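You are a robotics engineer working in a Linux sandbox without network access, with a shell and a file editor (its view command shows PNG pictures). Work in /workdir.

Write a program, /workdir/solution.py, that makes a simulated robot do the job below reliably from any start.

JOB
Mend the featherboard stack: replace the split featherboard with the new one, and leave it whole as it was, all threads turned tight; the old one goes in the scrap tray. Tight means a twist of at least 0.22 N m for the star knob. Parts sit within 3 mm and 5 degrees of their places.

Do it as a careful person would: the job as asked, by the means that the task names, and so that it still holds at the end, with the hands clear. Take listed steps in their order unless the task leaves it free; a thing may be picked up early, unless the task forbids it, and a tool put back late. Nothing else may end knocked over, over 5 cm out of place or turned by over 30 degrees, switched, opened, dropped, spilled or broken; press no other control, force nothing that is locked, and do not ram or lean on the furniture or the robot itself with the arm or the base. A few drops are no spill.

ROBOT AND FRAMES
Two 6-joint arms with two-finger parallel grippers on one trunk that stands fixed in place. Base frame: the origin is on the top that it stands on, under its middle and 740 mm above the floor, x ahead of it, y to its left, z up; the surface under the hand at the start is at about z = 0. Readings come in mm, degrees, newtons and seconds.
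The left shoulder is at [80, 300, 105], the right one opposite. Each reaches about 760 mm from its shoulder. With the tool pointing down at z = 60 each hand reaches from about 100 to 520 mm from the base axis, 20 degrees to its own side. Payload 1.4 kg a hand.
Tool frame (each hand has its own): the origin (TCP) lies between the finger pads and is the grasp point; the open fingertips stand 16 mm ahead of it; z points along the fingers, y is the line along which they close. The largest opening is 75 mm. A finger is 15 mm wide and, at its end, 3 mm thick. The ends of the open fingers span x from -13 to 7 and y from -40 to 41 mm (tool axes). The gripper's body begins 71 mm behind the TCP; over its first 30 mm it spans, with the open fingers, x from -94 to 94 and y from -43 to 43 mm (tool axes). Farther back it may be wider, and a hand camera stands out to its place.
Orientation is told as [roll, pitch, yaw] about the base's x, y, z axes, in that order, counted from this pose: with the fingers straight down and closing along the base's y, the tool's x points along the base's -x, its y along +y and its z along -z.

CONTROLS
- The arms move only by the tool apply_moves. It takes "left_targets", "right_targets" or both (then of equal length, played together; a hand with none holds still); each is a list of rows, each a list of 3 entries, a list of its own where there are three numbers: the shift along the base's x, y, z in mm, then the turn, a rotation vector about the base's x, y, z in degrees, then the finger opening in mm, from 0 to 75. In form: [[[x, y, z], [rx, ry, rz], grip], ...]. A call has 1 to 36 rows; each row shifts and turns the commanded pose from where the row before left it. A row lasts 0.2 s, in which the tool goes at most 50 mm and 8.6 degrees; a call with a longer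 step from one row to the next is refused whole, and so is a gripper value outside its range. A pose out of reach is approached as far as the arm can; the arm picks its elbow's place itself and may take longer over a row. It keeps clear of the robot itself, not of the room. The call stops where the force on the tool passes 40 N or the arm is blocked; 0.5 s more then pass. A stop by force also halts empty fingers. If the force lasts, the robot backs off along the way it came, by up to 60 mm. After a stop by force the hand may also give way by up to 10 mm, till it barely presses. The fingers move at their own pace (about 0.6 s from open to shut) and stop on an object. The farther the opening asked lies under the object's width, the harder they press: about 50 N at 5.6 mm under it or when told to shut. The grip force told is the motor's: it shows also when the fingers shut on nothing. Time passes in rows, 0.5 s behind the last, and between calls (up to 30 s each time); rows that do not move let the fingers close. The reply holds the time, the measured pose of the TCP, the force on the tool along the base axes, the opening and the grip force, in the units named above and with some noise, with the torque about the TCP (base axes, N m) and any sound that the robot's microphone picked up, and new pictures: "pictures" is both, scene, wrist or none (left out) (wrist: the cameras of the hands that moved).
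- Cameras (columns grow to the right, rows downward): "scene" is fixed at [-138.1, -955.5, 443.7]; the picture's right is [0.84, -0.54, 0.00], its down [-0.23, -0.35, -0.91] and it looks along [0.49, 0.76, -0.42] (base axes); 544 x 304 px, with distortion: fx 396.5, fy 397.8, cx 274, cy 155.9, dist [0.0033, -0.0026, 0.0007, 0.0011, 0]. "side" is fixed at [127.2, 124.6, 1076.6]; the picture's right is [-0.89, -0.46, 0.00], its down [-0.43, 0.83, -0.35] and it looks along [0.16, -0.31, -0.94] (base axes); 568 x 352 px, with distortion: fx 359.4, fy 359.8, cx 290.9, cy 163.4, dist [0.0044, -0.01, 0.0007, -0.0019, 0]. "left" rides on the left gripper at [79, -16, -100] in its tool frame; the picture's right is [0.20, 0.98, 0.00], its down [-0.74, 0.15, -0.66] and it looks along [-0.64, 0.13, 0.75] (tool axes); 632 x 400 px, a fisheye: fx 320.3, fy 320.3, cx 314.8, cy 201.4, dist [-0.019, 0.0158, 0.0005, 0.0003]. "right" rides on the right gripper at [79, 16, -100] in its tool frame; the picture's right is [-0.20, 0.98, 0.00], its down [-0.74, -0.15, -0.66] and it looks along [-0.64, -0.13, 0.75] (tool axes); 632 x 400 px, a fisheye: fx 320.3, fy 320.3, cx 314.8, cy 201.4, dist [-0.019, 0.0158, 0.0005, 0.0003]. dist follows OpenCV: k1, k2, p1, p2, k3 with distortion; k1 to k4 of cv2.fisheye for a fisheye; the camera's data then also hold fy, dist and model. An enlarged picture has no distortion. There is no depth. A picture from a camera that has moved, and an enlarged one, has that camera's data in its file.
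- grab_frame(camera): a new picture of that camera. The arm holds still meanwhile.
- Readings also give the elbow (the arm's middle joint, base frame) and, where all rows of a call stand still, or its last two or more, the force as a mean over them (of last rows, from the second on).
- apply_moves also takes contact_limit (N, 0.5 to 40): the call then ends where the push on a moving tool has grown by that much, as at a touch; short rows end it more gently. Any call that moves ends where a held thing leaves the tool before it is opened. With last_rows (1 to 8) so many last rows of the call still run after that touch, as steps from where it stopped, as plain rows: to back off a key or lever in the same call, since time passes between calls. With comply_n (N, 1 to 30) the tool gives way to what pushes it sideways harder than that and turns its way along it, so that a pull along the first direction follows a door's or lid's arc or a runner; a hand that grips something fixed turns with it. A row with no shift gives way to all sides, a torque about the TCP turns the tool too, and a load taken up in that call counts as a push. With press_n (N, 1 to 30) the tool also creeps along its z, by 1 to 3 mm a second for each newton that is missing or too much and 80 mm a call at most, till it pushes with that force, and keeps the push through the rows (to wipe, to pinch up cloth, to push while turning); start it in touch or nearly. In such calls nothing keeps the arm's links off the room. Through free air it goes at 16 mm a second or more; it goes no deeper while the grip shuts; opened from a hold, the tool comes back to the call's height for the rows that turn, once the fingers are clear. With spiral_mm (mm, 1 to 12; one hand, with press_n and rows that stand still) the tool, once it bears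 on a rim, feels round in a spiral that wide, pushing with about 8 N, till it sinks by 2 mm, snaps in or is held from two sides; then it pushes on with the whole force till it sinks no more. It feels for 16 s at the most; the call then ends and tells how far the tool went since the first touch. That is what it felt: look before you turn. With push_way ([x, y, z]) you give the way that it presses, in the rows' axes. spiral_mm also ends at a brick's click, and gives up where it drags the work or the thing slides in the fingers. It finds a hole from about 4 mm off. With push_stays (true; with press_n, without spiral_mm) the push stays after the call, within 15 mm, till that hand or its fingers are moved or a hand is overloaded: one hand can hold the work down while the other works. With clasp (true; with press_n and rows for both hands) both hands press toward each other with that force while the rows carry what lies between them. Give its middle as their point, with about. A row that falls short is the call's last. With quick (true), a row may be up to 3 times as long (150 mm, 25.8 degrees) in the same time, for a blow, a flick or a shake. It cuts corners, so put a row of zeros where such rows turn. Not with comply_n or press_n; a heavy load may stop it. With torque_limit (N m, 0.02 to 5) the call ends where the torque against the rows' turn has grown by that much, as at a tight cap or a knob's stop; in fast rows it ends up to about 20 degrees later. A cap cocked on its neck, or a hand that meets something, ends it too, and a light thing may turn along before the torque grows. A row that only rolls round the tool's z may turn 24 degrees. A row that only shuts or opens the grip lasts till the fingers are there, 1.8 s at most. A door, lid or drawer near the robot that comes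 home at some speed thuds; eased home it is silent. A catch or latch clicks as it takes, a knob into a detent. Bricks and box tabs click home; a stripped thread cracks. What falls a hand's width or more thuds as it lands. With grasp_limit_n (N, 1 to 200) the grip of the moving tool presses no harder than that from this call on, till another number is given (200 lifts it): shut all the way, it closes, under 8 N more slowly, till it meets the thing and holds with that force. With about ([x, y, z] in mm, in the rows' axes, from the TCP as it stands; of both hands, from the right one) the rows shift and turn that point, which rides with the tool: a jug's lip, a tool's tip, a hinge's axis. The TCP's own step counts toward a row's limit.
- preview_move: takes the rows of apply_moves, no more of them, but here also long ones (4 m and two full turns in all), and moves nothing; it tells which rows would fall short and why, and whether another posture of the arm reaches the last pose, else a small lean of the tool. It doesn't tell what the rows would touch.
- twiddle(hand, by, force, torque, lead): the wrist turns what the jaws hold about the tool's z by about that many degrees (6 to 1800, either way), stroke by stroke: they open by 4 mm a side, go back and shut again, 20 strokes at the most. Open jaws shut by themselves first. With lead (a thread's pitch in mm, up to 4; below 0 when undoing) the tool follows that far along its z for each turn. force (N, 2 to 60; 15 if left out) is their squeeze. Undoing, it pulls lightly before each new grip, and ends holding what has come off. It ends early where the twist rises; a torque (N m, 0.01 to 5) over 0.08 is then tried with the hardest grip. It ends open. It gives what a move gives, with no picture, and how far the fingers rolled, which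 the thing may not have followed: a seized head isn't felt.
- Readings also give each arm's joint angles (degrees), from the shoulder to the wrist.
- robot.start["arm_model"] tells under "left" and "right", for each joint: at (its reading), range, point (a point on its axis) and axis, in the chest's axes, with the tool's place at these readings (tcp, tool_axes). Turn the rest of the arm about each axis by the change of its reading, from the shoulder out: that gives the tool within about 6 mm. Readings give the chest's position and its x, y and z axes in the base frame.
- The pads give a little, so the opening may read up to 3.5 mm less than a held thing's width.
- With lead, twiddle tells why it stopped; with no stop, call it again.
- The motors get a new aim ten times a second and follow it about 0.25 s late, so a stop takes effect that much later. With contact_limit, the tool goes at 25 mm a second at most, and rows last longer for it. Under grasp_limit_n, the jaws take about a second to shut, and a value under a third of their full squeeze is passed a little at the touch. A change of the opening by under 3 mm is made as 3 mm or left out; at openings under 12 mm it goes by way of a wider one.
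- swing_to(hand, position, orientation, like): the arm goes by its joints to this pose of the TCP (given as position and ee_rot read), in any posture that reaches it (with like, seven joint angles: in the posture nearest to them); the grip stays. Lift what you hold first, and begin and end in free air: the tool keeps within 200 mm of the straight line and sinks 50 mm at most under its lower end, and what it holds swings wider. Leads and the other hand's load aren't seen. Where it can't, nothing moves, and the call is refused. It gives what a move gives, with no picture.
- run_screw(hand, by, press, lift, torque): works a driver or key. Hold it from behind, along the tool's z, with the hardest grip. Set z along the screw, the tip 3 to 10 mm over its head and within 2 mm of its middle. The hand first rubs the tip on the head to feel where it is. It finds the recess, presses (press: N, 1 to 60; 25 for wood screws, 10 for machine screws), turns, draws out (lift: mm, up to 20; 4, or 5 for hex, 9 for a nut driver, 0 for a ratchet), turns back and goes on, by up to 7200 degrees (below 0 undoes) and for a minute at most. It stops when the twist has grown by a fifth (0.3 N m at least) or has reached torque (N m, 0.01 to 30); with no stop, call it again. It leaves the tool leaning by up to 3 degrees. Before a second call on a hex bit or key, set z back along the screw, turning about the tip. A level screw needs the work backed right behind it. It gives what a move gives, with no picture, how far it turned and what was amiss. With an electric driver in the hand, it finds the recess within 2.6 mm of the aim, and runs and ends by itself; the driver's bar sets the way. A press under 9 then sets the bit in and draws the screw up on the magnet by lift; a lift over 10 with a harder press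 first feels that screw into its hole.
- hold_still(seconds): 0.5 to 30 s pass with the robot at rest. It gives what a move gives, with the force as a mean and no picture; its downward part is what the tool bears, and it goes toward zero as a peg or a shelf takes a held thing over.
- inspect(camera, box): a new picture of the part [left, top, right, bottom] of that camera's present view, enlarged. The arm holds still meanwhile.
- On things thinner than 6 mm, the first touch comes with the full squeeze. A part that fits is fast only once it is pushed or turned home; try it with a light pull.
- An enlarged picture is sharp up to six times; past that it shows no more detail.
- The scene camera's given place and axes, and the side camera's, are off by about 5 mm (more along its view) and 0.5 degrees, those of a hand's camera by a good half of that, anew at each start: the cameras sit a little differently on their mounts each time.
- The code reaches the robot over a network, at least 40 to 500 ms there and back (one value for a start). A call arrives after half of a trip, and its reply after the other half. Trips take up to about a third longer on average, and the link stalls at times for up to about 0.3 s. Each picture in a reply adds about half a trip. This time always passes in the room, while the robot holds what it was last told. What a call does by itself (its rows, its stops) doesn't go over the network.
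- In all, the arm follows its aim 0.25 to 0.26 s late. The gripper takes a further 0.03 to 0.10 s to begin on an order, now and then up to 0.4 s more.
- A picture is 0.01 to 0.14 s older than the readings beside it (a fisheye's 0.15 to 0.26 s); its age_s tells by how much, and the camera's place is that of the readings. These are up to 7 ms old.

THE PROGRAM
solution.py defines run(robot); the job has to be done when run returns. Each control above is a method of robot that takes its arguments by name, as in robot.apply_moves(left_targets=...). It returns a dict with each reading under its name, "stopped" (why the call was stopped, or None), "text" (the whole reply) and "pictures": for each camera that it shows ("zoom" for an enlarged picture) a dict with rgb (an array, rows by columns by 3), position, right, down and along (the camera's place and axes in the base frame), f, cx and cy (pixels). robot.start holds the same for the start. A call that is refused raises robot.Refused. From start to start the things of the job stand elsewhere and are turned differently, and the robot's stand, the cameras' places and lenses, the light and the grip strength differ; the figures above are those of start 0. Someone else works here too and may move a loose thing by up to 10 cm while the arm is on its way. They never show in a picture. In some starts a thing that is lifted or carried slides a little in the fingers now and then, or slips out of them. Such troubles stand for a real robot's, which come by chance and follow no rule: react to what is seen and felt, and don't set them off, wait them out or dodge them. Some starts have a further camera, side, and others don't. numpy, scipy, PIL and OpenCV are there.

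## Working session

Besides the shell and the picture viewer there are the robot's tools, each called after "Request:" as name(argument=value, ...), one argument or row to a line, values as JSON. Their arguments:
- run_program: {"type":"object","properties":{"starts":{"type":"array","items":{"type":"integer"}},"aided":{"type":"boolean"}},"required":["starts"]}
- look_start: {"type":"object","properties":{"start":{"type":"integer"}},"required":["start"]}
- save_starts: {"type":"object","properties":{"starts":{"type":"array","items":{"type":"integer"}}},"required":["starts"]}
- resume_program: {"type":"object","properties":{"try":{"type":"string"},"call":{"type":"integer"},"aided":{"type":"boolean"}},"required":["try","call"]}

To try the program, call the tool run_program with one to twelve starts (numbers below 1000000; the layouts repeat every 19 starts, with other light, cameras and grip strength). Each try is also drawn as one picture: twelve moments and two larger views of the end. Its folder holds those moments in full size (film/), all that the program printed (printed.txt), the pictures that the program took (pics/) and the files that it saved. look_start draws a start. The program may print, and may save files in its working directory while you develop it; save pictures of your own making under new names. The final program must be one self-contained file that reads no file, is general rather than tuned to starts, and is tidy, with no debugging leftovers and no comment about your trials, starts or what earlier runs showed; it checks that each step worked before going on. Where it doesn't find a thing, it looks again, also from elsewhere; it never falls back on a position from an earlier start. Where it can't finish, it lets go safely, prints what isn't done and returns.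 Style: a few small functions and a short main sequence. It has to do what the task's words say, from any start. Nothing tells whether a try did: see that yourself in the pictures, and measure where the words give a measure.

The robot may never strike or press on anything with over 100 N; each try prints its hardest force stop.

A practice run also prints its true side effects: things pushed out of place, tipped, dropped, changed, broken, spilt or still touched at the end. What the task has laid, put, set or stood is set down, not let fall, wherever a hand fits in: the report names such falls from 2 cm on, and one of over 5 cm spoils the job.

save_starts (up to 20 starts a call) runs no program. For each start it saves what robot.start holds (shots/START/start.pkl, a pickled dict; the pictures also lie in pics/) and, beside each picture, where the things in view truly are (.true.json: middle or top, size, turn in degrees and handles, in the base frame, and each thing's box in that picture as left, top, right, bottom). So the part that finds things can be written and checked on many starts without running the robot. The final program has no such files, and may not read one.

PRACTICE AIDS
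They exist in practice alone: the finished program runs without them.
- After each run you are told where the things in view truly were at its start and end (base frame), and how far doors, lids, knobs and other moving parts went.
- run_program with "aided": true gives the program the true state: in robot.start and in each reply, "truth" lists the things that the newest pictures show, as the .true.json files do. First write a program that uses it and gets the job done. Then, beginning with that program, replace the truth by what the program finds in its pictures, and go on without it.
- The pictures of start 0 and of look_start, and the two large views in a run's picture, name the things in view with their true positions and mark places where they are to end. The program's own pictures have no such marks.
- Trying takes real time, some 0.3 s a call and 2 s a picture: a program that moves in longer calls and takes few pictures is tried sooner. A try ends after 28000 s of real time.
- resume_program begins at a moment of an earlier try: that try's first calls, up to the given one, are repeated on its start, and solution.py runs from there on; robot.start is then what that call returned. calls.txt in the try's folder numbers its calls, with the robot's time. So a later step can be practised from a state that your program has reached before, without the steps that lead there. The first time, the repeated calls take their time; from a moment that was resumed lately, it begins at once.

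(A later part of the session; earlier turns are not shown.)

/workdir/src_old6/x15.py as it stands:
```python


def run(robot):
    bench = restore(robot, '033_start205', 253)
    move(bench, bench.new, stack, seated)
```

Request:
run_program(
  starts=[300,301,302,303,304,305,306,307,308,309],
)

```text
start 300: the program ran to its end; ended at 1148 s after 596 calls; force stops 0; side effects: none; picture: runs/051_start300/film.png
truly, at the start (base frame, mm): new featherboard middle [372.0, 81.0, 7.0], turned 85.0 degrees; spacer block middle [350.0, -200.0, 29.0], turned -90.0 degrees; red featherboard middle [359.0, -200.0, 45.0], turned -90.0 degrees; clamp bar middle [350.0, -200.0, 56.0], turned -90.0 degrees; star knob middle [350.0, -160.0, 73.0], turned -90.0 degrees; star knob middle [350.0, -240.0, 73.0], turned -90.0 degrees; split featherboard middle [359.0, -200.0, 13.0], turned -90.0 degrees; scrap tray top [345.0, -490.0, 4.0], turned -90.0 degrees; scrap tray middle [345.0, -490.0, 16.0], turned -90.0 degrees; leaflet middle [688.0, -183.0, 133.0], turned -87.0 degrees
truly, at the end (base frame, mm): new featherboard middle [359.0, -199.0, 13.0], turned -90.0 degrees; spacer block middle [350.0, -201.0, 29.0], turned -90.0 degrees; red featherboard middle [360.0, -200.0, 45.0], turned -90.0 degrees; clamp bar middle [350.0, -201.0, 56.0], turned -90.0 degrees; star knob middle [350.0, -160.0, 73.0], turned -130.0 degrees; star knob middle [350.0, -240.0, 73.0], turned -121.0 degrees; split featherboard middle [344.0, -493.0, 11.0], turned 90.0 degrees; scrap tray top [345.0, -490.0, 4.0], turned -90.0 degrees; scrap tray middle [345.0, -490.0, 16.0], turned -90.0 degrees; leaflet middle [688.0, -183.0, 133.0], turned -87.0 degrees
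Trying again: the clamp bar slipped out.
The stack is mended and the split featherboard is in the scrap tray.

start 301: the program ran to its end; ended at 1024 s after 561 calls; force stops 0; side effects: none; picture: runs/051_start301/film.png
truly, at the start (base frame, mm): new featherboard middle [279.0, -52.0, 7.0], turned -48.0 degrees; spacer block middle [350.0, -250.0, 29.0], turned -90.0 degrees; red featherboard middle [359.0, -250.0, 45.0], turned -90.0 degrees; clamp bar middle [350.0, -250.0, 56.0], turned -90.0 degrees; star knob middle [350.0, -210.0, 73.0], turned -90.0 degrees; star knob middle [350.0, -290.0, 73.0], turned -90.0 degrees; split featherboard middle [359.0, -250.0, 13.0], turned -90.0 degrees; scrap tray top [345.0, -540.0, 4.0], turned -90.0 degrees; scrap tray middle [345.0, -540.0, 16.0], turned -90.0 degrees; leaflet middle [680.0, -215.0, 133.0], turned -92.0 degrees
truly, at the end (base frame, mm): new featherboard middle [359.0, -250.0, 13.0], turned -90.0 degrees; spacer block middle [350.0, -250.0, 29.0], turned -90.0 degrees; red featherboard middle [359.0, -250.0, 45.0], turned -90.0 degrees; clamp bar middle [351.0, -251.0, 56.0], turned -90.0 degrees; star knob middle [350.0, -210.0, 73.0], turned 67.0 degrees; star knob middle [350.0, -290.0, 73.0], turned -127.0 degrees; split featherboard middle [345.0, -542.0, 11.0], turned -90.0 degrees; scrap tray top [345.0, -540.0, 4.0], turned -90.0 degrees; scrap tray middle [345.0, -540.0, 16.0], turned -90.0 degrees; leaflet middle [680.0, -215.0, 133.0], turned -92.0 degrees
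The stack is mended and the split featherboard is in the scrap tray.

start 302: the program ran to its end; ended at 1040 s after 555 calls; force stops 0; side effects: none; picture: runs/051_start302/film.png
truly, at the start (base frame, mm): new featherboard middle [274.0, 57.0, 7.0], turned -12.0 degrees; spacer block middle [350.0, -250.0, 29.0], turned -90.0 degrees; red featherboard middle [359.0, -250.0, 45.0], turned -90.0 degrees; clamp bar middle [350.0, -250.0, 56.0], turned -90.0 degrees; star knob middle [350.0, -210.0, 73.0], turned -90.0 degrees; star knob middle [350.0, -290.0, 73.0], turned -90.0 degrees; split featherboard middle [359.0, -250.0, 13.0], turned -90.0 degrees; scrap tray top [345.0, -540.0, 4.0], turned -90.0 degrees; leaflet middle [666.0, -265.0, 133.0], turned -98.0 degrees; scrap tray middle [345.0, -540.0, 16.0], turned -90.0 degrees
truly, at the end (base frame, mm): new featherboard middle [359.0, -249.0, 13.0], turned -90.0 degrees; spacer block middle [350.0, -250.0, 29.0], turned -90.0 degrees; red featherboard middle [359.0, -250.0, 45.0], turned -90.0 degrees; clamp bar middle [351.0, -251.0, 56.0], turned -90.0 degrees; star knob middle [350.0, -210.0, 73.0], turned 69.0 degrees; star knob middle [350.0, -290.0, 73.0], turned -126.0 degrees; split featherboard middle [345.0, -541.0, 11.0], turned -90.0 degrees; scrap tray top [345.0, -540.0, 4.0], turned -90.0 degrees; scrap tray middle [345.0, -540.0, 16.0], turned -90.0 degrees; leaflet middle [666.0, -265.0, 133.0], turned -98.0 degrees
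Trying again: the new featherboard is not where it should be.
The stack is mended and the split featherboard is in the scrap tray.

start 303: the program ran to its end; ended at 1213 s after 565 calls; force stops 0; side effects: none; picture: runs/051_start303/film.png
truly, at the start (base frame, mm): new featherboard middle [194.0, -142.0, 7.0], turned 34.0 degrees; spacer block middle [350.0, -250.0, 29.0], turned -90.0 degrees; red featherboard middle [359.0, -250.0, 45.0], turned -90.0 degrees; clamp bar middle [350.0, -250.0, 56.0], turned -90.0 degrees; star knob middle [350.0, -210.0, 73.0], turned -90.0 degrees; star knob middle [350.0, -290.0, 73.0], turned -90.0 degrees; split featherboard middle [359.0, -250.0, 13.0], turned -90.0 degrees; scrap tray top [345.0, -540.0, 4.0], turned -90.0 degrees; leaflet middle [668.0, -273.0, 133.0], turned -89.0 degrees; scrap tray middle [345.0, -540.0, 16.0], turned -90.0 degrees
truly, at the end (base frame, mm): new featherboard middle [360.0, -249.0, 13.0], turned -90.0 degrees; spacer block middle [350.0, -249.0, 29.0], turned -90.0 degrees; red featherboard middle [359.0, -250.0, 45.0], turned -90.0 degrees; clamp bar middle [350.0, -251.0, 56.0], turned -90.0 degrees; star knob middle [350.0, -210.0, 73.0], turned 73.0 degrees; star knob middle [350.0, -290.0, 73.0], turned -129.0 degrees; split featherboard middle [345.0, -540.0, 11.0], turned -90.0 degrees; scrap tray top [345.0, -540.0, 4.0], turned -90.0 degrees; scrap tray middle [345.0, -540.0, 16.0], turned -90.0 degrees; leaflet middle [668.0, -273.0, 133.0], turned -89.0 degrees
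The stack is mended and the split featherboard is in the scrap tray.

start 304: the program ran to its end; ended at 1153 s after 545 calls; force stops 0; side effects: none; picture: runs/051_start304/film.png
truly, at the start (base frame, mm): new featherboard middle [327.0, -47.0, 7.0], turned -3.0 degrees; spacer block middle [350.0, -250.0, 29.0], turned -90.0 degrees; red featherboard middle [359.0, -250.0, 45.0], turned -90.0 degrees; clamp bar middle [350.0, -250.0, 56.0], turned -90.0 degrees; star knob middle [350.0, -210.0, 73.0], turned -90.0 degrees; star knob middle [350.0, -290.0, 73.0], turned -90.0 degrees; split featherboard middle [359.0, -250.0, 13.0], turned -90.0 degrees; scrap tray top [345.0, -540.0, 4.0], turned -90.0 degrees; scrap tray middle [345.0, -540.0, 16.0], turned -90.0 degrees; leaflet middle [706.0, -225.0, 133.0], turned -88.0 degrees
truly, at the end (base frame, mm): new featherboard middle [359.0, -249.0, 13.0], turned -90.0 degrees; spacer block middle [350.0, -251.0, 29.0], turned -90.0 degrees; red featherboard middle [359.0, -249.0, 45.0], turned -90.0 degrees; clamp bar middle [350.0, -251.0, 56.0], turned -90.0 degrees; star knob middle [350.0, -210.0, 73.0], turned -141.0 degrees; star knob middle [350.0, -290.0, 73.0], turned 174.0 degrees; split featherboard middle [345.0, -540.0, 11.0], turned -89.0 degrees; scrap tray top [345.0, -540.0, 4.0], turned -90.0 degrees; scrap tray middle [345.0, -540.0, 16.0], turned -90.0 degrees; leaflet middle [706.0, -225.0, 133.0], turned -88.0 degrees
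The stack is mended and the split featherboard is in the scrap tray.

start 305: the program ran to its end; ended at 994 s after 557 calls; force stops 0; side effects: none; picture: runs/051_start305/film.png
truly, at the start (base frame, mm): new featherboard middle [259.0, -264.0, 7.0], turned 99.0 degrees; spacer block middle [350.0, -250.0, 29.0], turned -90.0 degrees; red featherboard middle [359.0, -250.0, 45.0], turned -90.0 degrees; clamp bar middle [350.0, -250.0, 56.0], turned -90.0 degrees; star knob middle [350.0, -210.0, 73.0], turned -90.0 degrees; star knob middle [350.0, -290.0, 73.0], turned -90.0 degrees; split featherboard middle [359.0, -250.0, 13.0], turned -90.0 degrees; scrap tray top [345.0, -540.0, 4.0], turned -90.0 degrees; scrap tray middle [345.0, -540.0, 16.0], turned -90.0 degrees; leaflet middle [703.0, -261.0, 133.0], turned -89.0 degrees
truly, at the end (base frame, mm): new featherboard middle [358.0, -249.0, 13.0], turned -90.0 degrees; spacer block middle [350.0, -250.0, 29.0], turned -91.0 degrees; red featherboard middle [359.0, -250.0, 45.0], turned -90.0 degrees; clamp bar middle [350.0, -251.0, 56.0], turned -90.0 degrees; star knob middle [350.0, -210.0, 73.0], turned 69.0 degrees; star knob middle [350.0, -290.0, 73.0], turned -128.0 degrees; split featherboard middle [343.0, -542.0, 11.0], turned -90.0 degrees; scrap tray top [345.0, -540.0, 4.0], turned -90.0 degrees; scrap tray middle [345.0, -540.0, 16.0], turned -90.0 degrees; leaflet middle [703.0, -261.0, 133.0], turned -89.0 degrees
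The stack is mended and the split featherboard is in the scrap tray.

start 306: the program ran to its end; ended at 1132 s after 550 calls; force stops 0; side effects: none; picture: runs/051_start306/film.png
truly, at the start (base frame, mm): new featherboard middle [221.0, -143.0, 7.0], turned 63.0 degrees; spacer block middle [350.0, -200.0, 29.0], turned -90.0 degrees; red featherboard middle [359.0, -200.0, 45.0], turned -90.0 degrees; clamp bar middle [350.0, -200.0, 56.0], turned -90.0 degrees; star knob middle [350.0, -160.0, 73.0], turned -90.0 degrees; star knob middle [350.0, -240.0, 73.0], turned -90.0 degrees; split featherboard middle [359.0, -200.0, 13.0], turned -90.0 degrees; scrap tray top [345.0, -490.0, 4.0], turned -90.0 degrees; scrap tray middle [345.0, -490.0, 16.0], turned -90.0 degrees; leaflet middle [653.0, -214.0, 133.0], turned -92.0 degrees
truly, at the end (base frame, mm): new featherboard middle [359.0, -200.0, 13.0], turned -90.0 degrees; spacer block middle [350.0, -201.0, 29.0], turned -90.0 degrees; red featherboard middle [359.0, -200.0, 45.0], turned -90.0 degrees; clamp bar middle [350.0, -201.0, 56.0], turned -90.0 degrees; star knob middle [350.0, -160.0, 73.0], turned 78.0 degrees; star knob middle [350.0, -240.0, 73.0], turned -122.0 degrees; split featherboard middle [345.0, -491.0, 11.0], turned -90.0 degrees; scrap tray top [345.0, -490.0, 4.0], turned -90.0 degrees; scrap tray middle [345.0, -490.0, 16.0], turned -90.0 degrees; leaflet middle [653.0, -214.0, 133.0], turned -92.0 degrees
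The stack is mended and the split featherboard is in the scrap tray.

start 307: the program ran to its end; ended at 1003 s after 559 calls; force stops 0; side effects: none; picture: runs/051_start307/film.png
truly, at the start (base frame, mm): new featherboard middle [193.0, -186.0, 7.0], turned -112.0 degrees; spacer block middle [350.0, -250.0, 29.0], turned -90.0 degrees; red featherboard middle [359.0, -250.0, 45.0], turned -90.0 degrees; clamp bar middle [350.0, -250.0, 56.0], turned -90.0 degrees; star knob middle [350.0, -210.0, 73.0], turned -90.0 degrees; star knob middle [350.0, -290.0, 73.0], turned -90.0 degrees; split featherboard middle [359.0, -250.0, 13.0], turned -90.0 degrees; scrap tray top [345.0, -540.0, 4.0], turned -90.0 degrees; scrap tray middle [345.0, -540.0, 16.0], turned -90.0 degrees; leaflet middle [689.0, -238.0, 133.0], turned -91.0 degrees
truly, at the end (base frame, mm): new featherboard middle [359.0, -250.0, 13.0], turned -90.0 degrees; spacer block middle [350.0, -249.0, 29.0], turned -90.0 degrees; red featherboard middle [359.0, -249.0, 45.0], turned -90.0 degrees; clamp bar middle [350.0, -250.0, 56.0], turned -90.0 degrees; star knob middle [350.0, -210.0, 73.0], turned 69.0 degrees; star knob middle [350.0, -290.0, 73.0], turned -128.0 degrees; split featherboard middle [345.0, -541.0, 11.0], turned -90.0 degrees; scrap tray top [345.0, -540.0, 4.0], turned -90.0 degrees; scrap tray middle [345.0, -540.0, 16.0], turned -90.0 degrees; leaflet middle [689.0, -238.0, 133.0], turned -91.0 degrees
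Trying again: the new featherboard is not where it should be.
The stack is mended and the split featherboard is in the scrap tray.

start 308: the program ran to its end; ended at 1160 s after 567 calls; force stops 0; side effects: none; picture: runs/051_start308/film.png
truly, at the start (base frame, mm): new featherboard middle [315.0, -58.0, 7.0], turned 135.0 degrees; spacer block middle [350.0, -250.0, 29.0], turned -90.0 degrees; red featherboard middle [359.0, -250.0, 45.0], turned -90.0 degrees; clamp bar middle [350.0, -250.0, 56.0], turned -90.0 degrees; star knob middle [350.0, -210.0, 73.0], turned -90.0 degrees; star knob middle [350.0, -290.0, 73.0], turned -90.0 degrees; split featherboard middle [359.0, -250.0, 13.0], turned -90.0 degrees; scrap tray top [345.0, -540.0, 4.0], turned -90.0 degrees; scrap tray middle [345.0, -540.0, 16.0], turned -90.0 degrees; leaflet middle [673.0, -224.0, 133.0], turned -94.0 degrees
truly, at the end (base frame, mm): new featherboard middle [359.0, -250.0, 13.0], turned -90.0 degrees; spacer block middle [351.0, -250.0, 29.0], turned -90.0 degrees; red featherboard middle [359.0, -250.0, 45.0], turned -90.0 degrees; clamp bar middle [350.0, -251.0, 56.0], turned -90.0 degrees; star knob middle [350.0, -210.0, 73.0], turned 70.0 degrees; star knob middle [350.0, -290.0, 73.0], turned -128.0 degrees; split featherboard middle [345.0, -539.0, 11.0], turned -90.0 degrees; scrap tray top [345.0, -540.0, 4.0], turned -90.0 degrees; scrap tray middle [345.0, -540.0, 16.0], turned -90.0 degrees; leaflet middle [673.0, -224.0, 133.0], turned -94.0 degrees
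Trying again: the red featherboard slipped out.
The stack is mended and the split featherboard is in the scrap tray.

start 309: the program ran to its end; ended at 1030 s after 587 calls; force stops 0; side effects: none; picture: runs/051_start309/film.png
truly, at the start (base frame, mm): new featherboard middle [254.0, -32.0, 7.0], turned -57.0 degrees; spacer block middle [350.0, -250.0, 29.0], turned -90.0 degrees; red featherboard middle [359.0, -250.0, 45.0], turned -90.0 degrees; clamp bar middle [350.0, -250.0, 56.0], turned -90.0 degrees; star knob middle [350.0, -210.0, 73.0], turned -90.0 degrees; star knob middle [350.0, -290.0, 73.0], turned -90.0 degrees; split featherboard middle [359.0, -250.0, 13.0], turned -90.0 degrees; scrap tray top [345.0, -540.0, 4.0], turned -90.0 degrees; scrap tray middle [345.0, -540.0, 16.0], turned -90.0 degrees; leaflet middle [685.0, -232.0, 133.0], turned -86.0 degrees
truly, at the end (base frame, mm): new featherboard middle [359.0, -250.0, 13.0], turned -90.0 degrees; spacer block middle [350.0, -250.0, 29.0], turned -90.0 degrees; red featherboard middle [359.0, -250.0, 45.0], turned -90.0 degrees; clamp bar middle [350.0, -251.0, 56.0], turned -90.0 degrees; star knob middle [350.0, -210.0, 73.0], turned -110.0 degrees; star knob middle [350.0, -290.0, 73.0], turned -126.0 degrees; split featherboard middle [346.0, -544.0, 11.0], turned -90.0 degrees; scrap tray top [345.0, -540.0, 4.0], turned -90.0 degrees; scrap tray middle [345.0, -540.0, 16.0], turned -90.0 degrees; leaflet middle [685.0, -232.0, 133.0], turned -86.0 degrees
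The stack is mended and the split featherboard is in the scrap tray.
```

View /workdir/runs/051_start300/film.png

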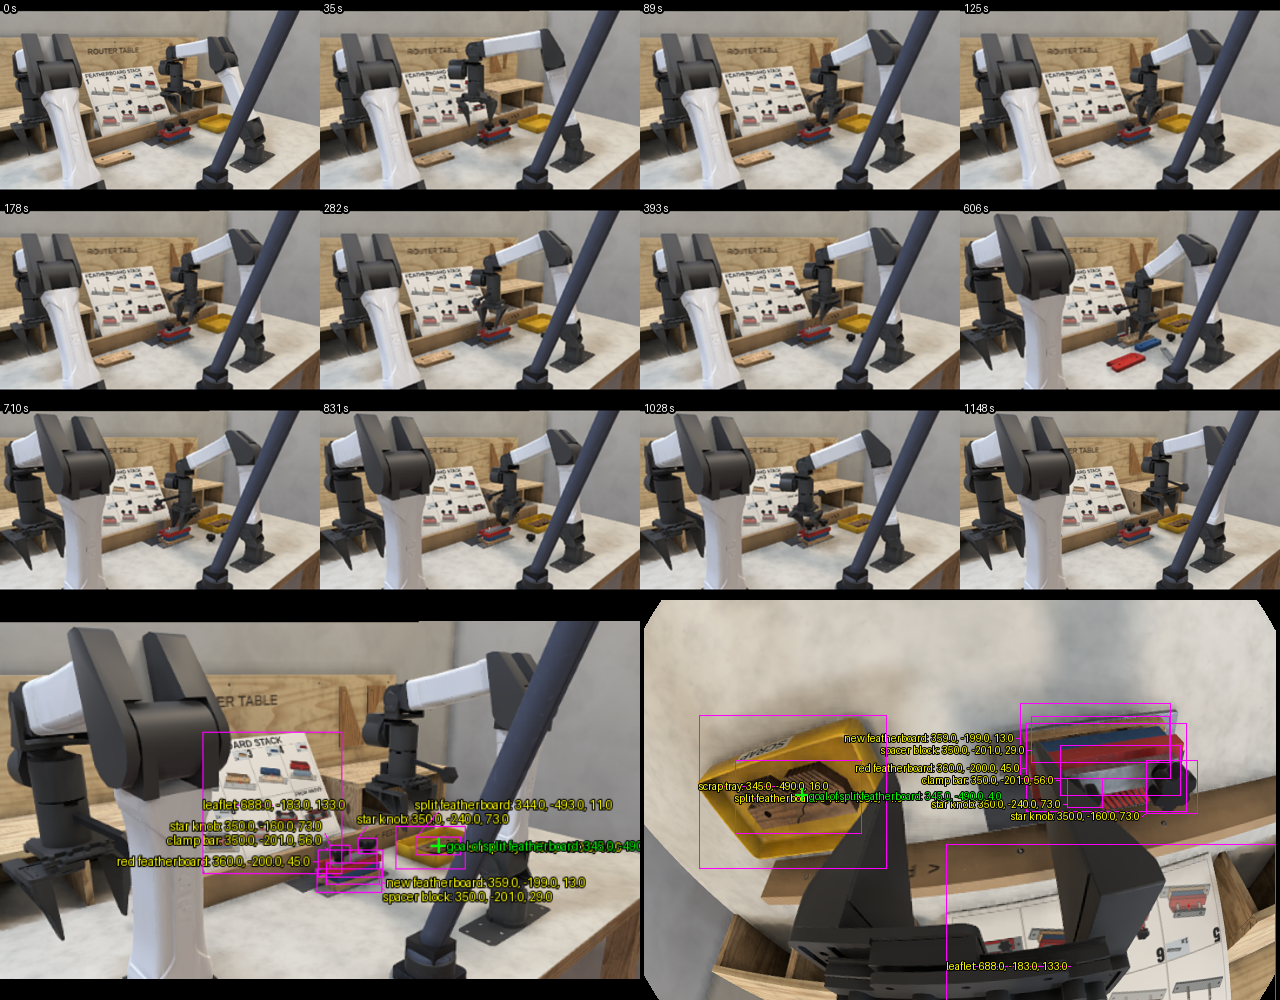

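View /workdir/runs/051_start308/film.png

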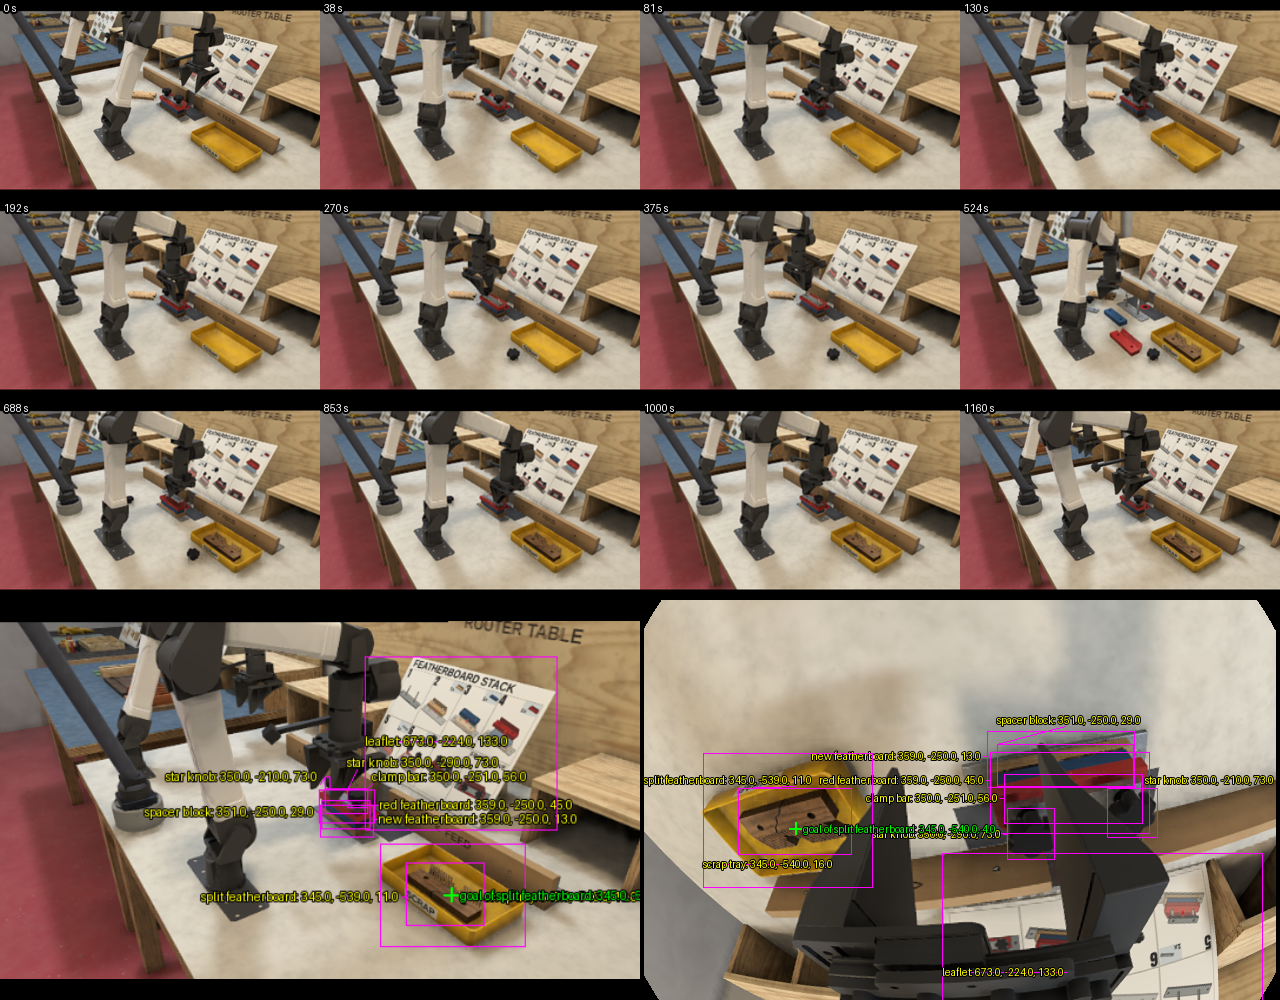

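```bash
cd /workdir && ls runs/051_start300 runs/051_start300/film && head -5 runs/051_start300/calls.txt | cut -c1-250 && tail -22 runs/051_start300/calls.txt | cut -c1-200
```

```text
runs/051_start300:
calls.txt
film
film.png
pics
printed.txt
solution.py

runs/051_start300/film:
00_0s.png
01_35s.png
02_89s.png
03_125s.png
04_178s.png
05_282s.png
06_393s.png
07_606s.png
08_710s.png
09_831s.png
10_1028s.png
11_1148s.png
1 1.3 s apply_moves
2 4.0 s apply_moves
3 4.2 s inspect
4 6.5 s apply_moves
5 6.7 s grab_frame
575 1118.3 s apply_moves
576 1119.8 s apply_moves
577 1121.3 s apply_moves
578 1121.5 s inspect
579 1124.1 s apply_moves
580 1124.2 s inspect
581 1125.8 s apply_moves
582 1127.9 s apply_moves
583 1129.0 s apply_moves
584 1130.0 s apply_moves
585 1131.1 s apply_moves
586 1132.2 s apply_moves
587 1133.3 s apply_moves
588 1134.8 s apply_moves
589 1136.2 s apply_moves
590 1136.4 s inspect
591 1138.0 s apply_moves
592 1139.5 s apply_moves
593 1140.8 s apply_moves
594 1142.5 s apply_moves
595 1143.6 s apply_moves
596 1147.8 s apply_moves
```

Request:
run_program(
  starts=[310,311,312,313,314,315,316,317,318,319,320,321],
)

```text
start 310: the program ran to its end; ended at 1262 s after 583 calls; force stops 0; side effects: none; picture: runs/052_start310/film.png
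truly, at the start (base frame, mm): new featherboard middle [291.0, -17.0, 7.0], turned -26.0 degrees; spacer block middle [350.0, -200.0, 29.0], turned -90.0 degrees; red featherboard middle [359.0, -200.0, 45.0], turned -90.0 degrees; clamp bar middle [350.0, -200.0, 56.0], turned -90.0 degrees; star knob middle [350.0, -160.0, 73.0], turned -90.0 degrees; star knob middle [350.0, -240.0, 73.0], turned -90.0 degrees; split featherboard middle [359.0, -200.0, 13.0], turned -90.0 degrees; scrap tray top [345.0, -490.0, 4.0], turned -90.0 degrees; scrap tray middle [345.0, -490.0, 16.0], turned -90.0 degrees; leaflet middle [664.0, -188.0, 133.0], turned -94.0 degrees
truly, at the end (base frame, mm): new featherboard middle [359.0, -200.0, 13.0], turned -90.0 degrees; spacer block middle [350.0, -200.0, 29.0], turned -90.0 degrees; red featherboard middle [358.0, -199.0, 45.0], turned -90.0 degrees; clamp bar middle [351.0, -201.0, 56.0], turned -90.0 degrees; star knob middle [350.0, -160.0, 73.0], turned -132.0 degrees; star knob middle [350.0, -240.0, 73.0], turned -115.0 degrees; split featherboard middle [344.0, -487.0, 11.0], turned -90.0 degrees; scrap tray top [345.0, -490.0, 4.0], turned -90.0 degrees; scrap tray middle [345.0, -490.0, 16.0], turned -90.0 degrees; leaflet middle [664.0, -188.0, 133.0], turned -94.0 degrees
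The stack is mended and the split featherboard is in the scrap tray.

start 311: the program ran to its end; ended at 1178 s after 566 calls; force stops 0; side effects: none; picture: runs/052_start311/film.png
truly, at the start (base frame, mm): new featherboard middle [284.0, -52.0, 7.0], turned 171.0 degrees; spacer block middle [350.0, -250.0, 29.0], turned -90.0 degrees; red featherboard middle [359.0, -250.0, 45.0], turned -90.0 degrees; clamp bar middle [350.0, -250.0, 56.0], turned -90.0 degrees; star knob middle [350.0, -210.0, 73.0], turned -90.0 degrees; star knob middle [350.0, -290.0, 73.0], turned -90.0 degrees; split featherboard middle [359.0, -250.0, 13.0], turned -90.0 degrees; scrap tray top [345.0, -540.0, 4.0], turned -90.0 degrees; scrap tray middle [345.0, -540.0, 16.0], turned -90.0 degrees; leaflet middle [691.0, -283.0, 133.0], turned -92.0 degrees
truly, at the end (base frame, mm): new featherboard middle [359.0, -250.0, 13.0], turned -90.0 degrees; spacer block middle [350.0, -250.0, 29.0], turned -90.0 degrees; red featherboard middle [359.0, -250.0, 45.0], turned -90.0 degrees; clamp bar middle [350.0, -251.0, 56.0], turned -90.0 degrees; star knob middle [350.0, -210.0, 73.0], turned 70.0 degrees; star knob middle [350.0, -290.0, 73.0], turned -133.0 degrees; split featherboard middle [345.0, -542.0, 11.0], turned -90.0 degrees; scrap tray top [345.0, -540.0, 4.0], turned -90.0 degrees; scrap tray middle [345.0, -540.0, 16.0], turned -90.0 degrees; leaflet middle [691.0, -283.0, 133.0], turned -92.0 degrees
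The stack is mended and the split featherboard is in the scrap tray.

start 312: the program ran to its end; ended at 1006 s after 544 calls; force stops 0; side effects: none; picture: runs/052_start312/film.png
truly, at the start (base frame, mm): new featherboard middle [217.0, -26.0, 7.0], turned -73.0 degrees; spacer block middle [350.0, -300.0, 29.0], turned -90.0 degrees; red featherboard middle [359.0, -300.0, 45.0], turned -90.0 degrees; clamp bar middle [350.0, -300.0, 56.0], turned -90.0 degrees; star knob middle [350.0, -260.0, 73.0], turned -90.0 degrees; star knob middle [350.0, -340.0, 73.0], turned -90.0 degrees; split featherboard middle [359.0, -300.0, 13.0], turned -90.0 degrees; scrap tray top [345.0, -590.0, 4.0], turned -90.0 degrees; leaflet middle [670.0, -319.0, 133.0], turned -95.0 degrees; scrap tray middle [345.0, -590.0, 16.0], turned -90.0 degrees
truly, at the end (base frame, mm): new featherboard middle [360.0, -300.0, 13.0], turned -90.0 degrees; spacer block middle [351.0, -300.0, 29.0], turned -90.0 degrees; red featherboard middle [360.0, -300.0, 45.0], turned -90.0 degrees; clamp bar middle [350.0, -300.0, 56.0], turned -90.0 degrees; star knob middle [350.0, -260.0, 73.0], turned 65.0 degrees; star knob middle [350.0, -340.0, 73.0], turned -140.0 degrees; split featherboard middle [344.0, -589.0, 11.0], turned -90.0 degrees; scrap tray top [345.0, -590.0, 4.0], turned -90.0 degrees; scrap tray middle [345.0, -590.0, 16.0], turned -90.0 degrees; leaflet middle [670.0, -319.0, 133.0], turned -95.0 degrees
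The stack is mended and the split featherboard is in the scrap tray.

start 313: the program ran to its end; ended at 1166 s after 555 calls; force stops 0; side effects: none; picture: runs/052_start313/film.png
truly, at the start (base frame, mm): new featherboard middle [278.0, -64.0, 7.0], turned 84.0 degrees; spacer block middle [350.0, -250.0, 29.0], turned -90.0 degrees; red featherboard middle [359.0, -250.0, 45.0], turned -90.0 degrees; clamp bar middle [350.0, -250.0, 56.0], turned -90.0 degrees; star knob middle [350.0, -210.0, 73.0], turned -90.0 degrees; star knob middle [350.0, -290.0, 73.0], turned -90.0 degrees; split featherboard middle [359.0, -250.0, 13.0], turned -90.0 degrees; scrap tray top [345.0, -540.0, 4.0], turned -90.0 degrees; scrap tray middle [345.0, -540.0, 16.0], turned -90.0 degrees; leaflet middle [678.0, -240.0, 133.0], turned -103.0 degrees
truly, at the end (base frame, mm): new featherboard middle [359.0, -250.0, 13.0], turned -90.0 degrees; spacer block middle [350.0, -250.0, 29.0], turned -90.0 degrees; red featherboard middle [359.0, -249.0, 45.0], turned -90.0 degrees; clamp bar middle [350.0, -251.0, 56.0], turned -91.0 degrees; star knob middle [350.0, -210.0, 73.0], turned -111.0 degrees; star knob middle [350.0, -290.0, 73.0], turned -126.0 degrees; split featherboard middle [345.0, -543.0, 11.0], turned -90.0 degrees; scrap tray top [345.0, -540.0, 4.0], turned -90.0 degrees; scrap tray middle [345.0, -540.0, 16.0], turned -90.0 degrees; leaflet middle [678.0, -240.0, 133.0], turned -103.0 degrees
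The stack is mended and the split featherboard is in the scrap tray.

start 314: the program ran to its end; ended at 1114 s after 547 calls; force stops 0; side effects: none; picture: runs/052_start314/film.png
truly, at the start (base frame, mm): new featherboard middle [211.0, -80.0, 7.0], turned -166.0 degrees; spacer block middle [350.0, -200.0, 29.0], turned -90.0 degrees; red featherboard middle [359.0, -200.0, 45.0], turned -90.0 degrees; clamp bar middle [350.0, -200.0, 56.0], turned -90.0 degrees; star knob middle [350.0, -160.0, 73.0], turned -90.0 degrees; star knob middle [350.0, -240.0, 73.0], turned -90.0 degrees; split featherboard middle [359.0, -200.0, 13.0], turned -90.0 degrees; scrap tray top [345.0, -490.0, 4.0], turned -90.0 degrees; scrap tray middle [345.0, -490.0, 16.0], turned -90.0 degrees; leaflet middle [663.0, -190.0, 133.0], turned -81.0 degrees
truly, at the end (base frame, mm): new featherboard middle [359.0, -200.0, 13.0], turned -90.0 degrees; spacer block middle [350.0, -200.0, 29.0], turned -90.0 degrees; red featherboard middle [360.0, -200.0, 45.0], turned -90.0 degrees; clamp bar middle [350.0, -201.0, 56.0], turned -90.0 degrees; star knob middle [350.0, -160.0, 73.0], turned 77.0 degrees; star knob middle [350.0, -240.0, 73.0], turned -87.0 degrees; split featherboard middle [345.0, -490.0, 11.0], turned -90.0 degrees; scrap tray top [345.0, -490.0, 4.0], turned -90.0 degrees; scrap tray middle [345.0, -490.0, 16.0], turned -90.0 degrees; leaflet middle [663.0, -190.0, 133.0], turned -81.0 degrees
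The stack is mended and the split featherboard is in the scrap tray.

start 315: the program ran to its end; ended at 1076 s after 599 calls; force stops 0; side effects: none; picture: runs/052_start315/film.png
truly, at the start (base frame, mm): new featherboard middle [321.0, 16.0, 7.0], turned 137.0 degrees; spacer block middle [350.0, -250.0, 29.0], turned -90.0 degrees; red featherboard middle [359.0, -250.0, 45.0], turned -90.0 degrees; clamp bar middle [350.0, -250.0, 56.0], turned -90.0 degrees; star knob middle [350.0, -210.0, 73.0], turned -90.0 degrees; star knob middle [350.0, -290.0, 73.0], turned -90.0 degrees; split featherboard middle [359.0, -250.0, 13.0], turned -90.0 degrees; scrap tray top [345.0, -540.0, 4.0], turned -90.0 degrees; leaflet middle [656.0, -239.0, 133.0], turned -92.0 degrees; scrap tray middle [345.0, -540.0, 16.0], turned -90.0 degrees
truly, at the end (base frame, mm): new featherboard middle [359.0, -249.0, 13.0], turned -90.0 degrees; spacer block middle [351.0, -250.0, 29.0], turned -90.0 degrees; red featherboard middle [360.0, -250.0, 45.0], turned -90.0 degrees; clamp bar middle [351.0, -250.0, 56.0], turned -90.0 degrees; star knob middle [350.0, -210.0, 73.0], turned 72.0 degrees; star knob middle [350.0, -290.0, 73.0], turned -125.0 degrees; split featherboard middle [344.0, -541.0, 11.0], turned -90.0 degrees; scrap tray top [345.0, -540.0, 4.0], turned -90.0 degrees; scrap tray middle [345.0, -540.0, 16.0], turned -90.0 degrees; leaflet middle [656.0, -239.0, 133.0], turned -92.0 degrees
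Trying again: the right arm stopped short.
Trying again: the right arm stopped short.
The stack is mended and the split featherboard is in the scrap tray.

start 316: the program ran to its end; ended at 1043 s after 549 calls; force stops 0; side effects: none; picture: runs/052_start316/film.png
truly, at the start (base frame, mm): new featherboard middle [261.0, -4.0, 7.0], turned -178.0 degrees; spacer block middle [350.0, -300.0, 29.0], turned -90.0 degrees; red featherboard middle [359.0, -300.0, 45.0], turned -90.0 degrees; clamp bar middle [350.0, -300.0, 56.0], turned -90.0 degrees; star knob middle [350.0, -260.0, 73.0], turned -90.0 degrees; star knob middle [350.0, -340.0, 73.0], turned -90.0 degrees; split featherboard middle [359.0, -300.0, 13.0], turned -90.0 degrees; scrap tray top [345.0, -590.0, 4.0], turned -90.0 degrees; leaflet middle [686.0, -339.0, 133.0], turned -89.0 degrees; scrap tray middle [345.0, -590.0, 16.0], turned -90.0 degrees
truly, at the end (base frame, mm): new featherboard middle [359.0, -299.0, 13.0], turned -90.0 degrees; spacer block middle [350.0, -299.0, 29.0], turned -90.0 degrees; red featherboard middle [359.0, -299.0, 45.0], turned -90.0 degrees; clamp bar middle [350.0, -301.0, 56.0], turned -90.0 degrees; star knob middle [350.0, -260.0, 73.0], turned 61.0 degrees; star knob middle [350.0, -340.0, 73.0], turned -137.0 degrees; split featherboard middle [346.0, -590.0, 11.0], turned -90.0 degrees; scrap tray top [345.0, -590.0, 4.0], turned -90.0 degrees; scrap tray middle [345.0, -590.0, 16.0], turned -90.0 degrees; leaflet middle [686.0, -339.0, 133.0], turned -89.0 degrees
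The stack is mended and the split featherboard is in the scrap tray.

start 317: the program ran to its end; ended at 1059 s after 608 calls; force stops 0; side effects: none; picture: runs/052_start317/film.png
truly, at the start (base frame, mm): new featherboard middle [211.0, -59.0, 7.0], turned 168.0 degrees; spacer block middle [350.0, -250.0, 29.0], turned -90.0 degrees; red featherboard middle [359.0, -250.0, 45.0], turned -90.0 degrees; clamp bar middle [350.0, -250.0, 56.0], turned -90.0 degrees; star knob middle [350.0, -210.0, 73.0], turned -90.0 degrees; star knob middle [350.0, -290.0, 73.0], turned -90.0 degrees; split featherboard middle [359.0, -250.0, 13.0], turned -90.0 degrees; scrap tray top [345.0, -540.0, 4.0], turned -90.0 degrees; scrap tray middle [345.0, -540.0, 16.0], turned -90.0 degrees; leaflet middle [693.0, -254.0, 133.0], turned -91.0 degrees
truly, at the end (base frame, mm): new featherboard middle [359.0, -249.0, 13.0], turned -91.0 degrees; spacer block middle [351.0, -249.0, 29.0], turned -90.0 degrees; red featherboard middle [359.0, -250.0, 45.0], turned -90.0 degrees; clamp bar middle [350.0, -249.0, 56.0], turned -90.0 degrees; star knob middle [350.0, -210.0, 73.0], turned -170.0 degrees; star knob middle [350.0, -290.0, 73.0], turned 50.0 degrees; split featherboard middle [345.0, -540.0, 11.0], turned -90.0 degrees; scrap tray top [345.0, -540.0, 4.0], turned -90.0 degrees; scrap tray middle [345.0, -540.0, 16.0], turned -90.0 degrees; leaflet middle [693.0, -254.0, 133.0], turned -91.0 degrees
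The stack is mended and the split featherboard is in the scrap tray.

start 318: the program ran to its end; ended at 1022 s after 568 calls; force stops 0; side effects: none; picture: runs/052_start318/film.png
truly, at the start (base frame, mm): new featherboard middle [261.0, -29.0, 7.0], turned 80.0 degrees; spacer block middle [350.0, -250.0, 29.0], turned -90.0 degrees; red featherboard middle [359.0, -250.0, 45.0], turned -90.0 degrees; clamp bar middle [350.0, -250.0, 56.0], turned -90.0 degrees; star knob middle [350.0, -210.0, 73.0], turned -90.0 degrees; star knob middle [350.0, -290.0, 73.0], turned -90.0 degrees; split featherboard middle [359.0, -250.0, 13.0], turned -90.0 degrees; scrap tray top [345.0, -540.0, 4.0], turned -90.0 degrees; scrap tray middle [345.0, -540.0, 16.0], turned -90.0 degrees; leaflet middle [677.0, -248.0, 133.0], turned -97.0 degrees
truly, at the end (base frame, mm): new featherboard middle [359.0, -250.0, 13.0], turned -90.0 degrees; spacer block middle [351.0, -249.0, 29.0], turned -90.0 degrees; red featherboard middle [359.0, -249.0, 45.0], turned -90.0 degrees; clamp bar middle [351.0, -250.0, 56.0], turned -90.0 degrees; star knob middle [350.0, -210.0, 73.0], turned 69.0 degrees; star knob middle [350.0, -290.0, 73.0], turned -126.0 degrees; split featherboard middle [346.0, -541.0, 11.0], turned -89.0 degrees; scrap tray top [345.0, -540.0, 4.0], turned -90.0 degrees; scrap tray middle [345.0, -540.0, 16.0], turned -90.0 degrees; leaflet middle [677.0, -248.0, 133.0], turned -97.0 degrees
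The stack is mended and the split featherboard is in the scrap tray.

start 319: the program ran to its end; ended at 1106 s after 604 calls; force stops 0; side effects: none; picture: runs/052_start319/film.png
truly, at the start (base frame, mm): new featherboard middle [372.0, 81.0, 7.0], turned 85.0 degrees; spacer block middle [350.0, -200.0, 29.0], turned -90.0 degrees; red featherboard middle [359.0, -200.0, 45.0], turned -90.0 degrees; clamp bar middle [350.0, -200.0, 56.0], turned -90.0 degrees; star knob middle [350.0, -160.0, 73.0], turned -90.0 degrees; star knob middle [350.0, -240.0, 73.0], turned -90.0 degrees; split featherboard middle [359.0, -200.0, 13.0], turned -90.0 degrees; scrap tray top [345.0, -490.0, 4.0], turned -90.0 degrees; scrap tray middle [345.0, -490.0, 16.0], turned -90.0 degrees; leaflet middle [688.0, -183.0, 133.0], turned -87.0 degrees
truly, at the end (base frame, mm): new featherboard middle [359.0, -199.0, 13.0], turned -90.0 degrees; spacer block middle [350.0, -200.0, 29.0], turned -90.0 degrees; red featherboard middle [359.0, -200.0, 45.0], turned -90.0 degrees; clamp bar middle [350.0, -200.0, 56.0], turned -90.0 degrees; star knob middle [350.0, -160.0, 73.0], turned -132.0 degrees; star knob middle [350.0, -240.0, 73.0], turned -117.0 degrees; split featherboard middle [344.0, -492.0, 11.0], turned 90.0 degrees; scrap tray top [345.0, -490.0, 4.0], turned -90.0 degrees; scrap tray middle [345.0, -490.0, 16.0], turned -90.0 degrees; leaflet middle [688.0, -183.0, 133.0], turned -87.0 degrees
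Trying again: the new featherboard is not where it should be.
The stack is mended and the split featherboard is in the scrap tray.

start 320: the program ran to its end; ended at 1214 s after 537 calls; force stops 0; side effects: none; picture: runs/052_start320/film.png
truly, at the start (base frame, mm): new featherboard middle [279.0, -52.0, 7.0], turned -48.0 degrees; spacer block middle [350.0, -250.0, 29.0], turned -90.0 degrees; red featherboard middle [359.0, -250.0, 45.0], turned -90.0 degrees; clamp bar middle [350.0, -250.0, 56.0], turned -90.0 degrees; star knob middle [350.0, -210.0, 73.0], turned -90.0 degrees; star knob middle [350.0, -290.0, 73.0], turned -90.0 degrees; split featherboard middle [359.0, -250.0, 13.0], turned -90.0 degrees; scrap tray top [345.0, -540.0, 4.0], turned -90.0 degrees; scrap tray middle [345.0, -540.0, 16.0], turned -90.0 degrees; leaflet middle [680.0, -215.0, 133.0], turned -92.0 degrees
truly, at the end (base frame, mm): new featherboard middle [359.0, -250.0, 13.0], turned -90.0 degrees; spacer block middle [350.0, -251.0, 29.0], turned -90.0 degrees; red featherboard middle [359.0, -250.0, 45.0], turned -90.0 degrees; clamp bar middle [350.0, -251.0, 56.0], turned -90.0 degrees; star knob middle [350.0, -210.0, 73.0], turned 67.0 degrees; star knob middle [350.0, -290.0, 73.0], turned -130.0 degrees; split featherboard middle [345.0, -544.0, 11.0], turned -90.0 degrees; scrap tray top [345.0, -540.0, 4.0], turned -90.0 degrees; scrap tray middle [345.0, -540.0, 16.0], turned -90.0 degrees; leaflet middle [680.0, -215.0, 133.0], turned -92.0 degrees
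The stack is mended and the split featherboard is in the scrap tray.

start 321: the program ran to its end; ended at 1031 s after 545 calls; force stops 0; side effects: none; picture: runs/052_start321/film.png
truly, at the start (base frame, mm): new featherboard middle [274.0, 57.0, 7.0], turned -12.0 degrees; spacer block middle [350.0, -250.0, 29.0], turned -90.0 degrees; red featherboard middle [359.0, -250.0, 45.0], turned -90.0 degrees; clamp bar middle [350.0, -250.0, 56.0], turned -90.0 degrees; star knob middle [350.0, -210.0, 73.0], turned -90.0 degrees; star knob middle [350.0, -290.0, 73.0], turned -90.0 degrees; split featherboard middle [359.0, -250.0, 13.0], turned -90.0 degrees; scrap tray top [345.0, -540.0, 4.0], turned -90.0 degrees; leaflet middle [666.0, -265.0, 133.0], turned -98.0 degrees; scrap tray middle [345.0, -540.0, 16.0], turned -90.0 degrees
truly, at the end (base frame, mm): new featherboard middle [359.0, -249.0, 13.0], turned -90.0 degrees; spacer block middle [351.0, -249.0, 29.0], turned -90.0 degrees; red featherboard middle [359.0, -250.0, 45.0], turned -90.0 degrees; clamp bar middle [351.0, -251.0, 56.0], turned -90.0 degrees; star knob middle [350.0, -210.0, 73.0], turned 70.0 degrees; star knob middle [350.0, -290.0, 73.0], turned -125.0 degrees; split featherboard middle [346.0, -543.0, 11.0], turned -90.0 degrees; scrap tray top [345.0, -540.0, 4.0], turned -90.0 degrees; scrap tray middle [345.0, -540.0, 16.0], turned -90.0 degrees; leaflet middle [666.0, -265.0, 133.0], turned -98.0 degrees
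The stack is mended and the split featherboard is in the scrap tray.
```

View /workdir/runs/052_start315/film.png

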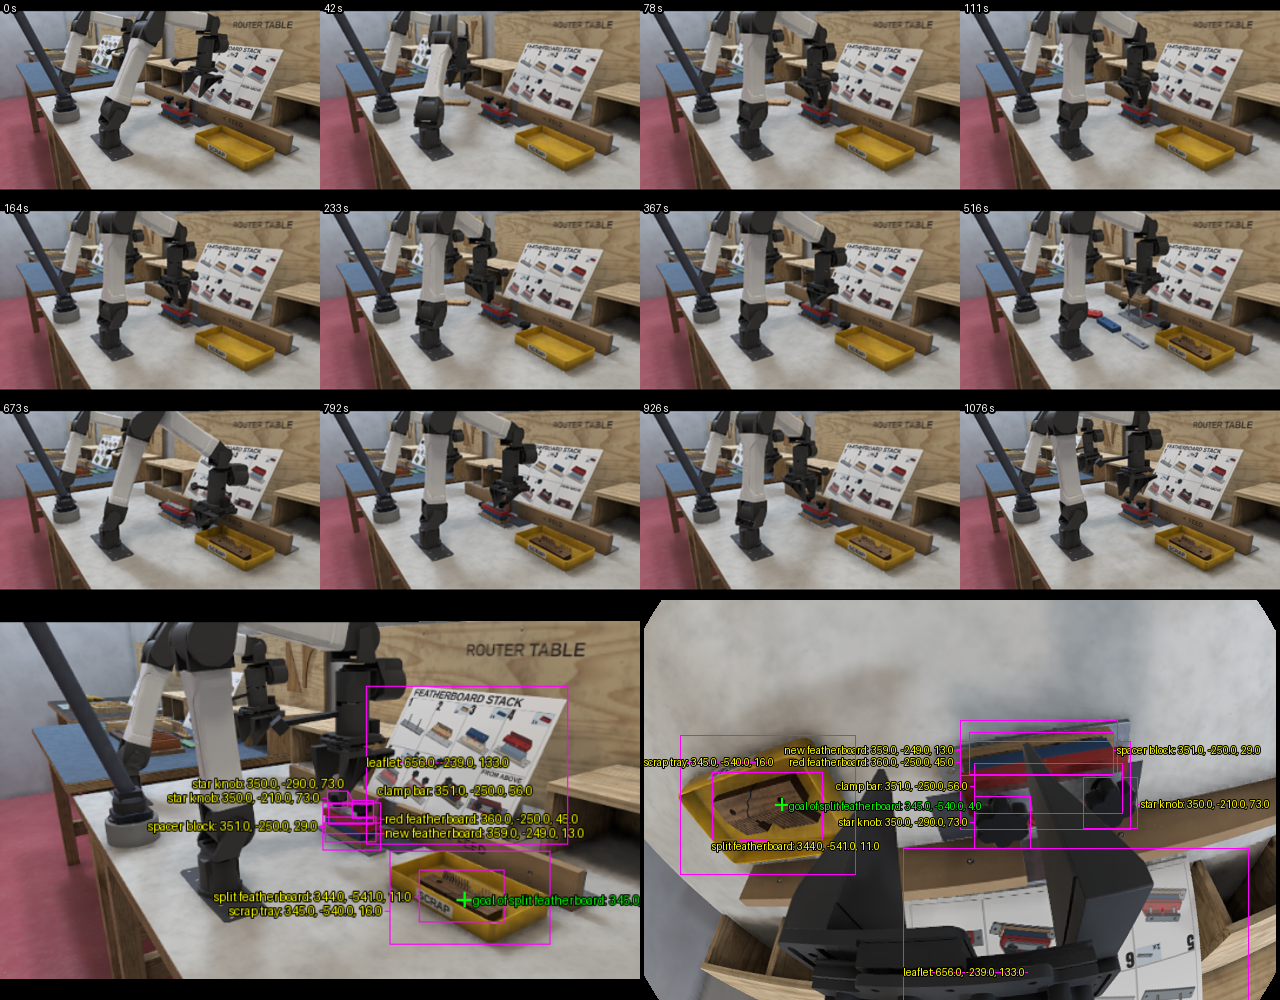

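Request:
save_starts(
  starts=[304,314,315,317,321],
)

```text
shots/304: start.pkl, pics/000_scene.true.json, pics/000_right.true.json, pics/000_left.true.json, pics/000_side.true.json
shots/314: start.pkl, pics/000_scene.true.json, pics/000_right.true.json, pics/000_left.true.json, pics/000_side.true.json
shots/315: start.pkl, pics/000_scene.true.json, pics/000_right.true.json, pics/000_left.true.json, pics/000_side.true.json
shots/317: start.pkl, pics/000_scene.true.json, pics/000_right.true.json, pics/000_left.true.json, pics/000_side.true.json
shots/321: start.pkl, pics/000_scene.true.json, pics/000_right.true.json, pics/000_left.true.json, pics/000_side.true.json
```

```bash
cd /workdir && cat src/x15.py; ls runs/052_start315/pics | wc -l; ls runs/052_start315/pics | head -3; awk '$4!="apply_moves"{printf "%s:%s ", $1, substr($4,1,1)}' runs/052_start315/calls.txt
```

```text
_CASES = {441: ('047_start220', 407, 'red'), 429: ('038_start7', 326, 'red'), 797: ('038_start13', 739, 'split'), 355: ('038_start1', 338, 'red'), 576: ('038_start1', 338, 'red')}
def run(robot):
    bench = restore(robot, *_CASES[_CASE][:2])
    part = getattr(bench, _CASES[_CASE][2])
    bench.worker.take(_SPY[0]._r.start); bench.worker.aim = bench.worker.joints
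    bench.worker.doubt = bench.worker.doubt + np.diag([1,.3,.3,1,1,1,1,1,.5])**2
    part.lay(None, LYING)
    bench.worker.grip = 60.0
    move(bench, part, park, lambda b, p: aside(b, p) and (p.T[2, 2] > 0.9 or p is b.split) and p.T[0, 3] < -30)
214
000_left.json
000_left.png
000_right.json
3:i 5:g 7:g 8:i 10:g 11:i 13:g 15:g 17:g 19:g 21:g 23:g 25:i 91:i 93:i 98:i 100:i 166:i 168:i 173:i 175:i 180:i 183:i 186:i 188:i 193:i 195:i 198:i 200:i 203:i 205:i 210:i 212:i 216:i 219:i 222:i 224:i 229:i 231:i 234:i 237:i 240:i 242:g 244:i 249:i 252:i 255:i 259:i 262:i 268:g 270:g 272:g 274:i 278:i 283:i 286:i 288:i 290:i 300:i 302:i 305:i 307:i 310:i 312:i 314:i 324:i 326:i 330:i 332:i 335:i 341:g 343:g 345:g 347:i 350:i 353:i 356:i 358:i 360:i 367:i 369:i 373:i 375:i 378:i 380:i 382:i 392:i 394:i 399:i 404:i 407:i 409:i 411:i 491:i 493:i 497:i 500:i 503:i 505:i 507:i 584:i 586:i 595:i 
```

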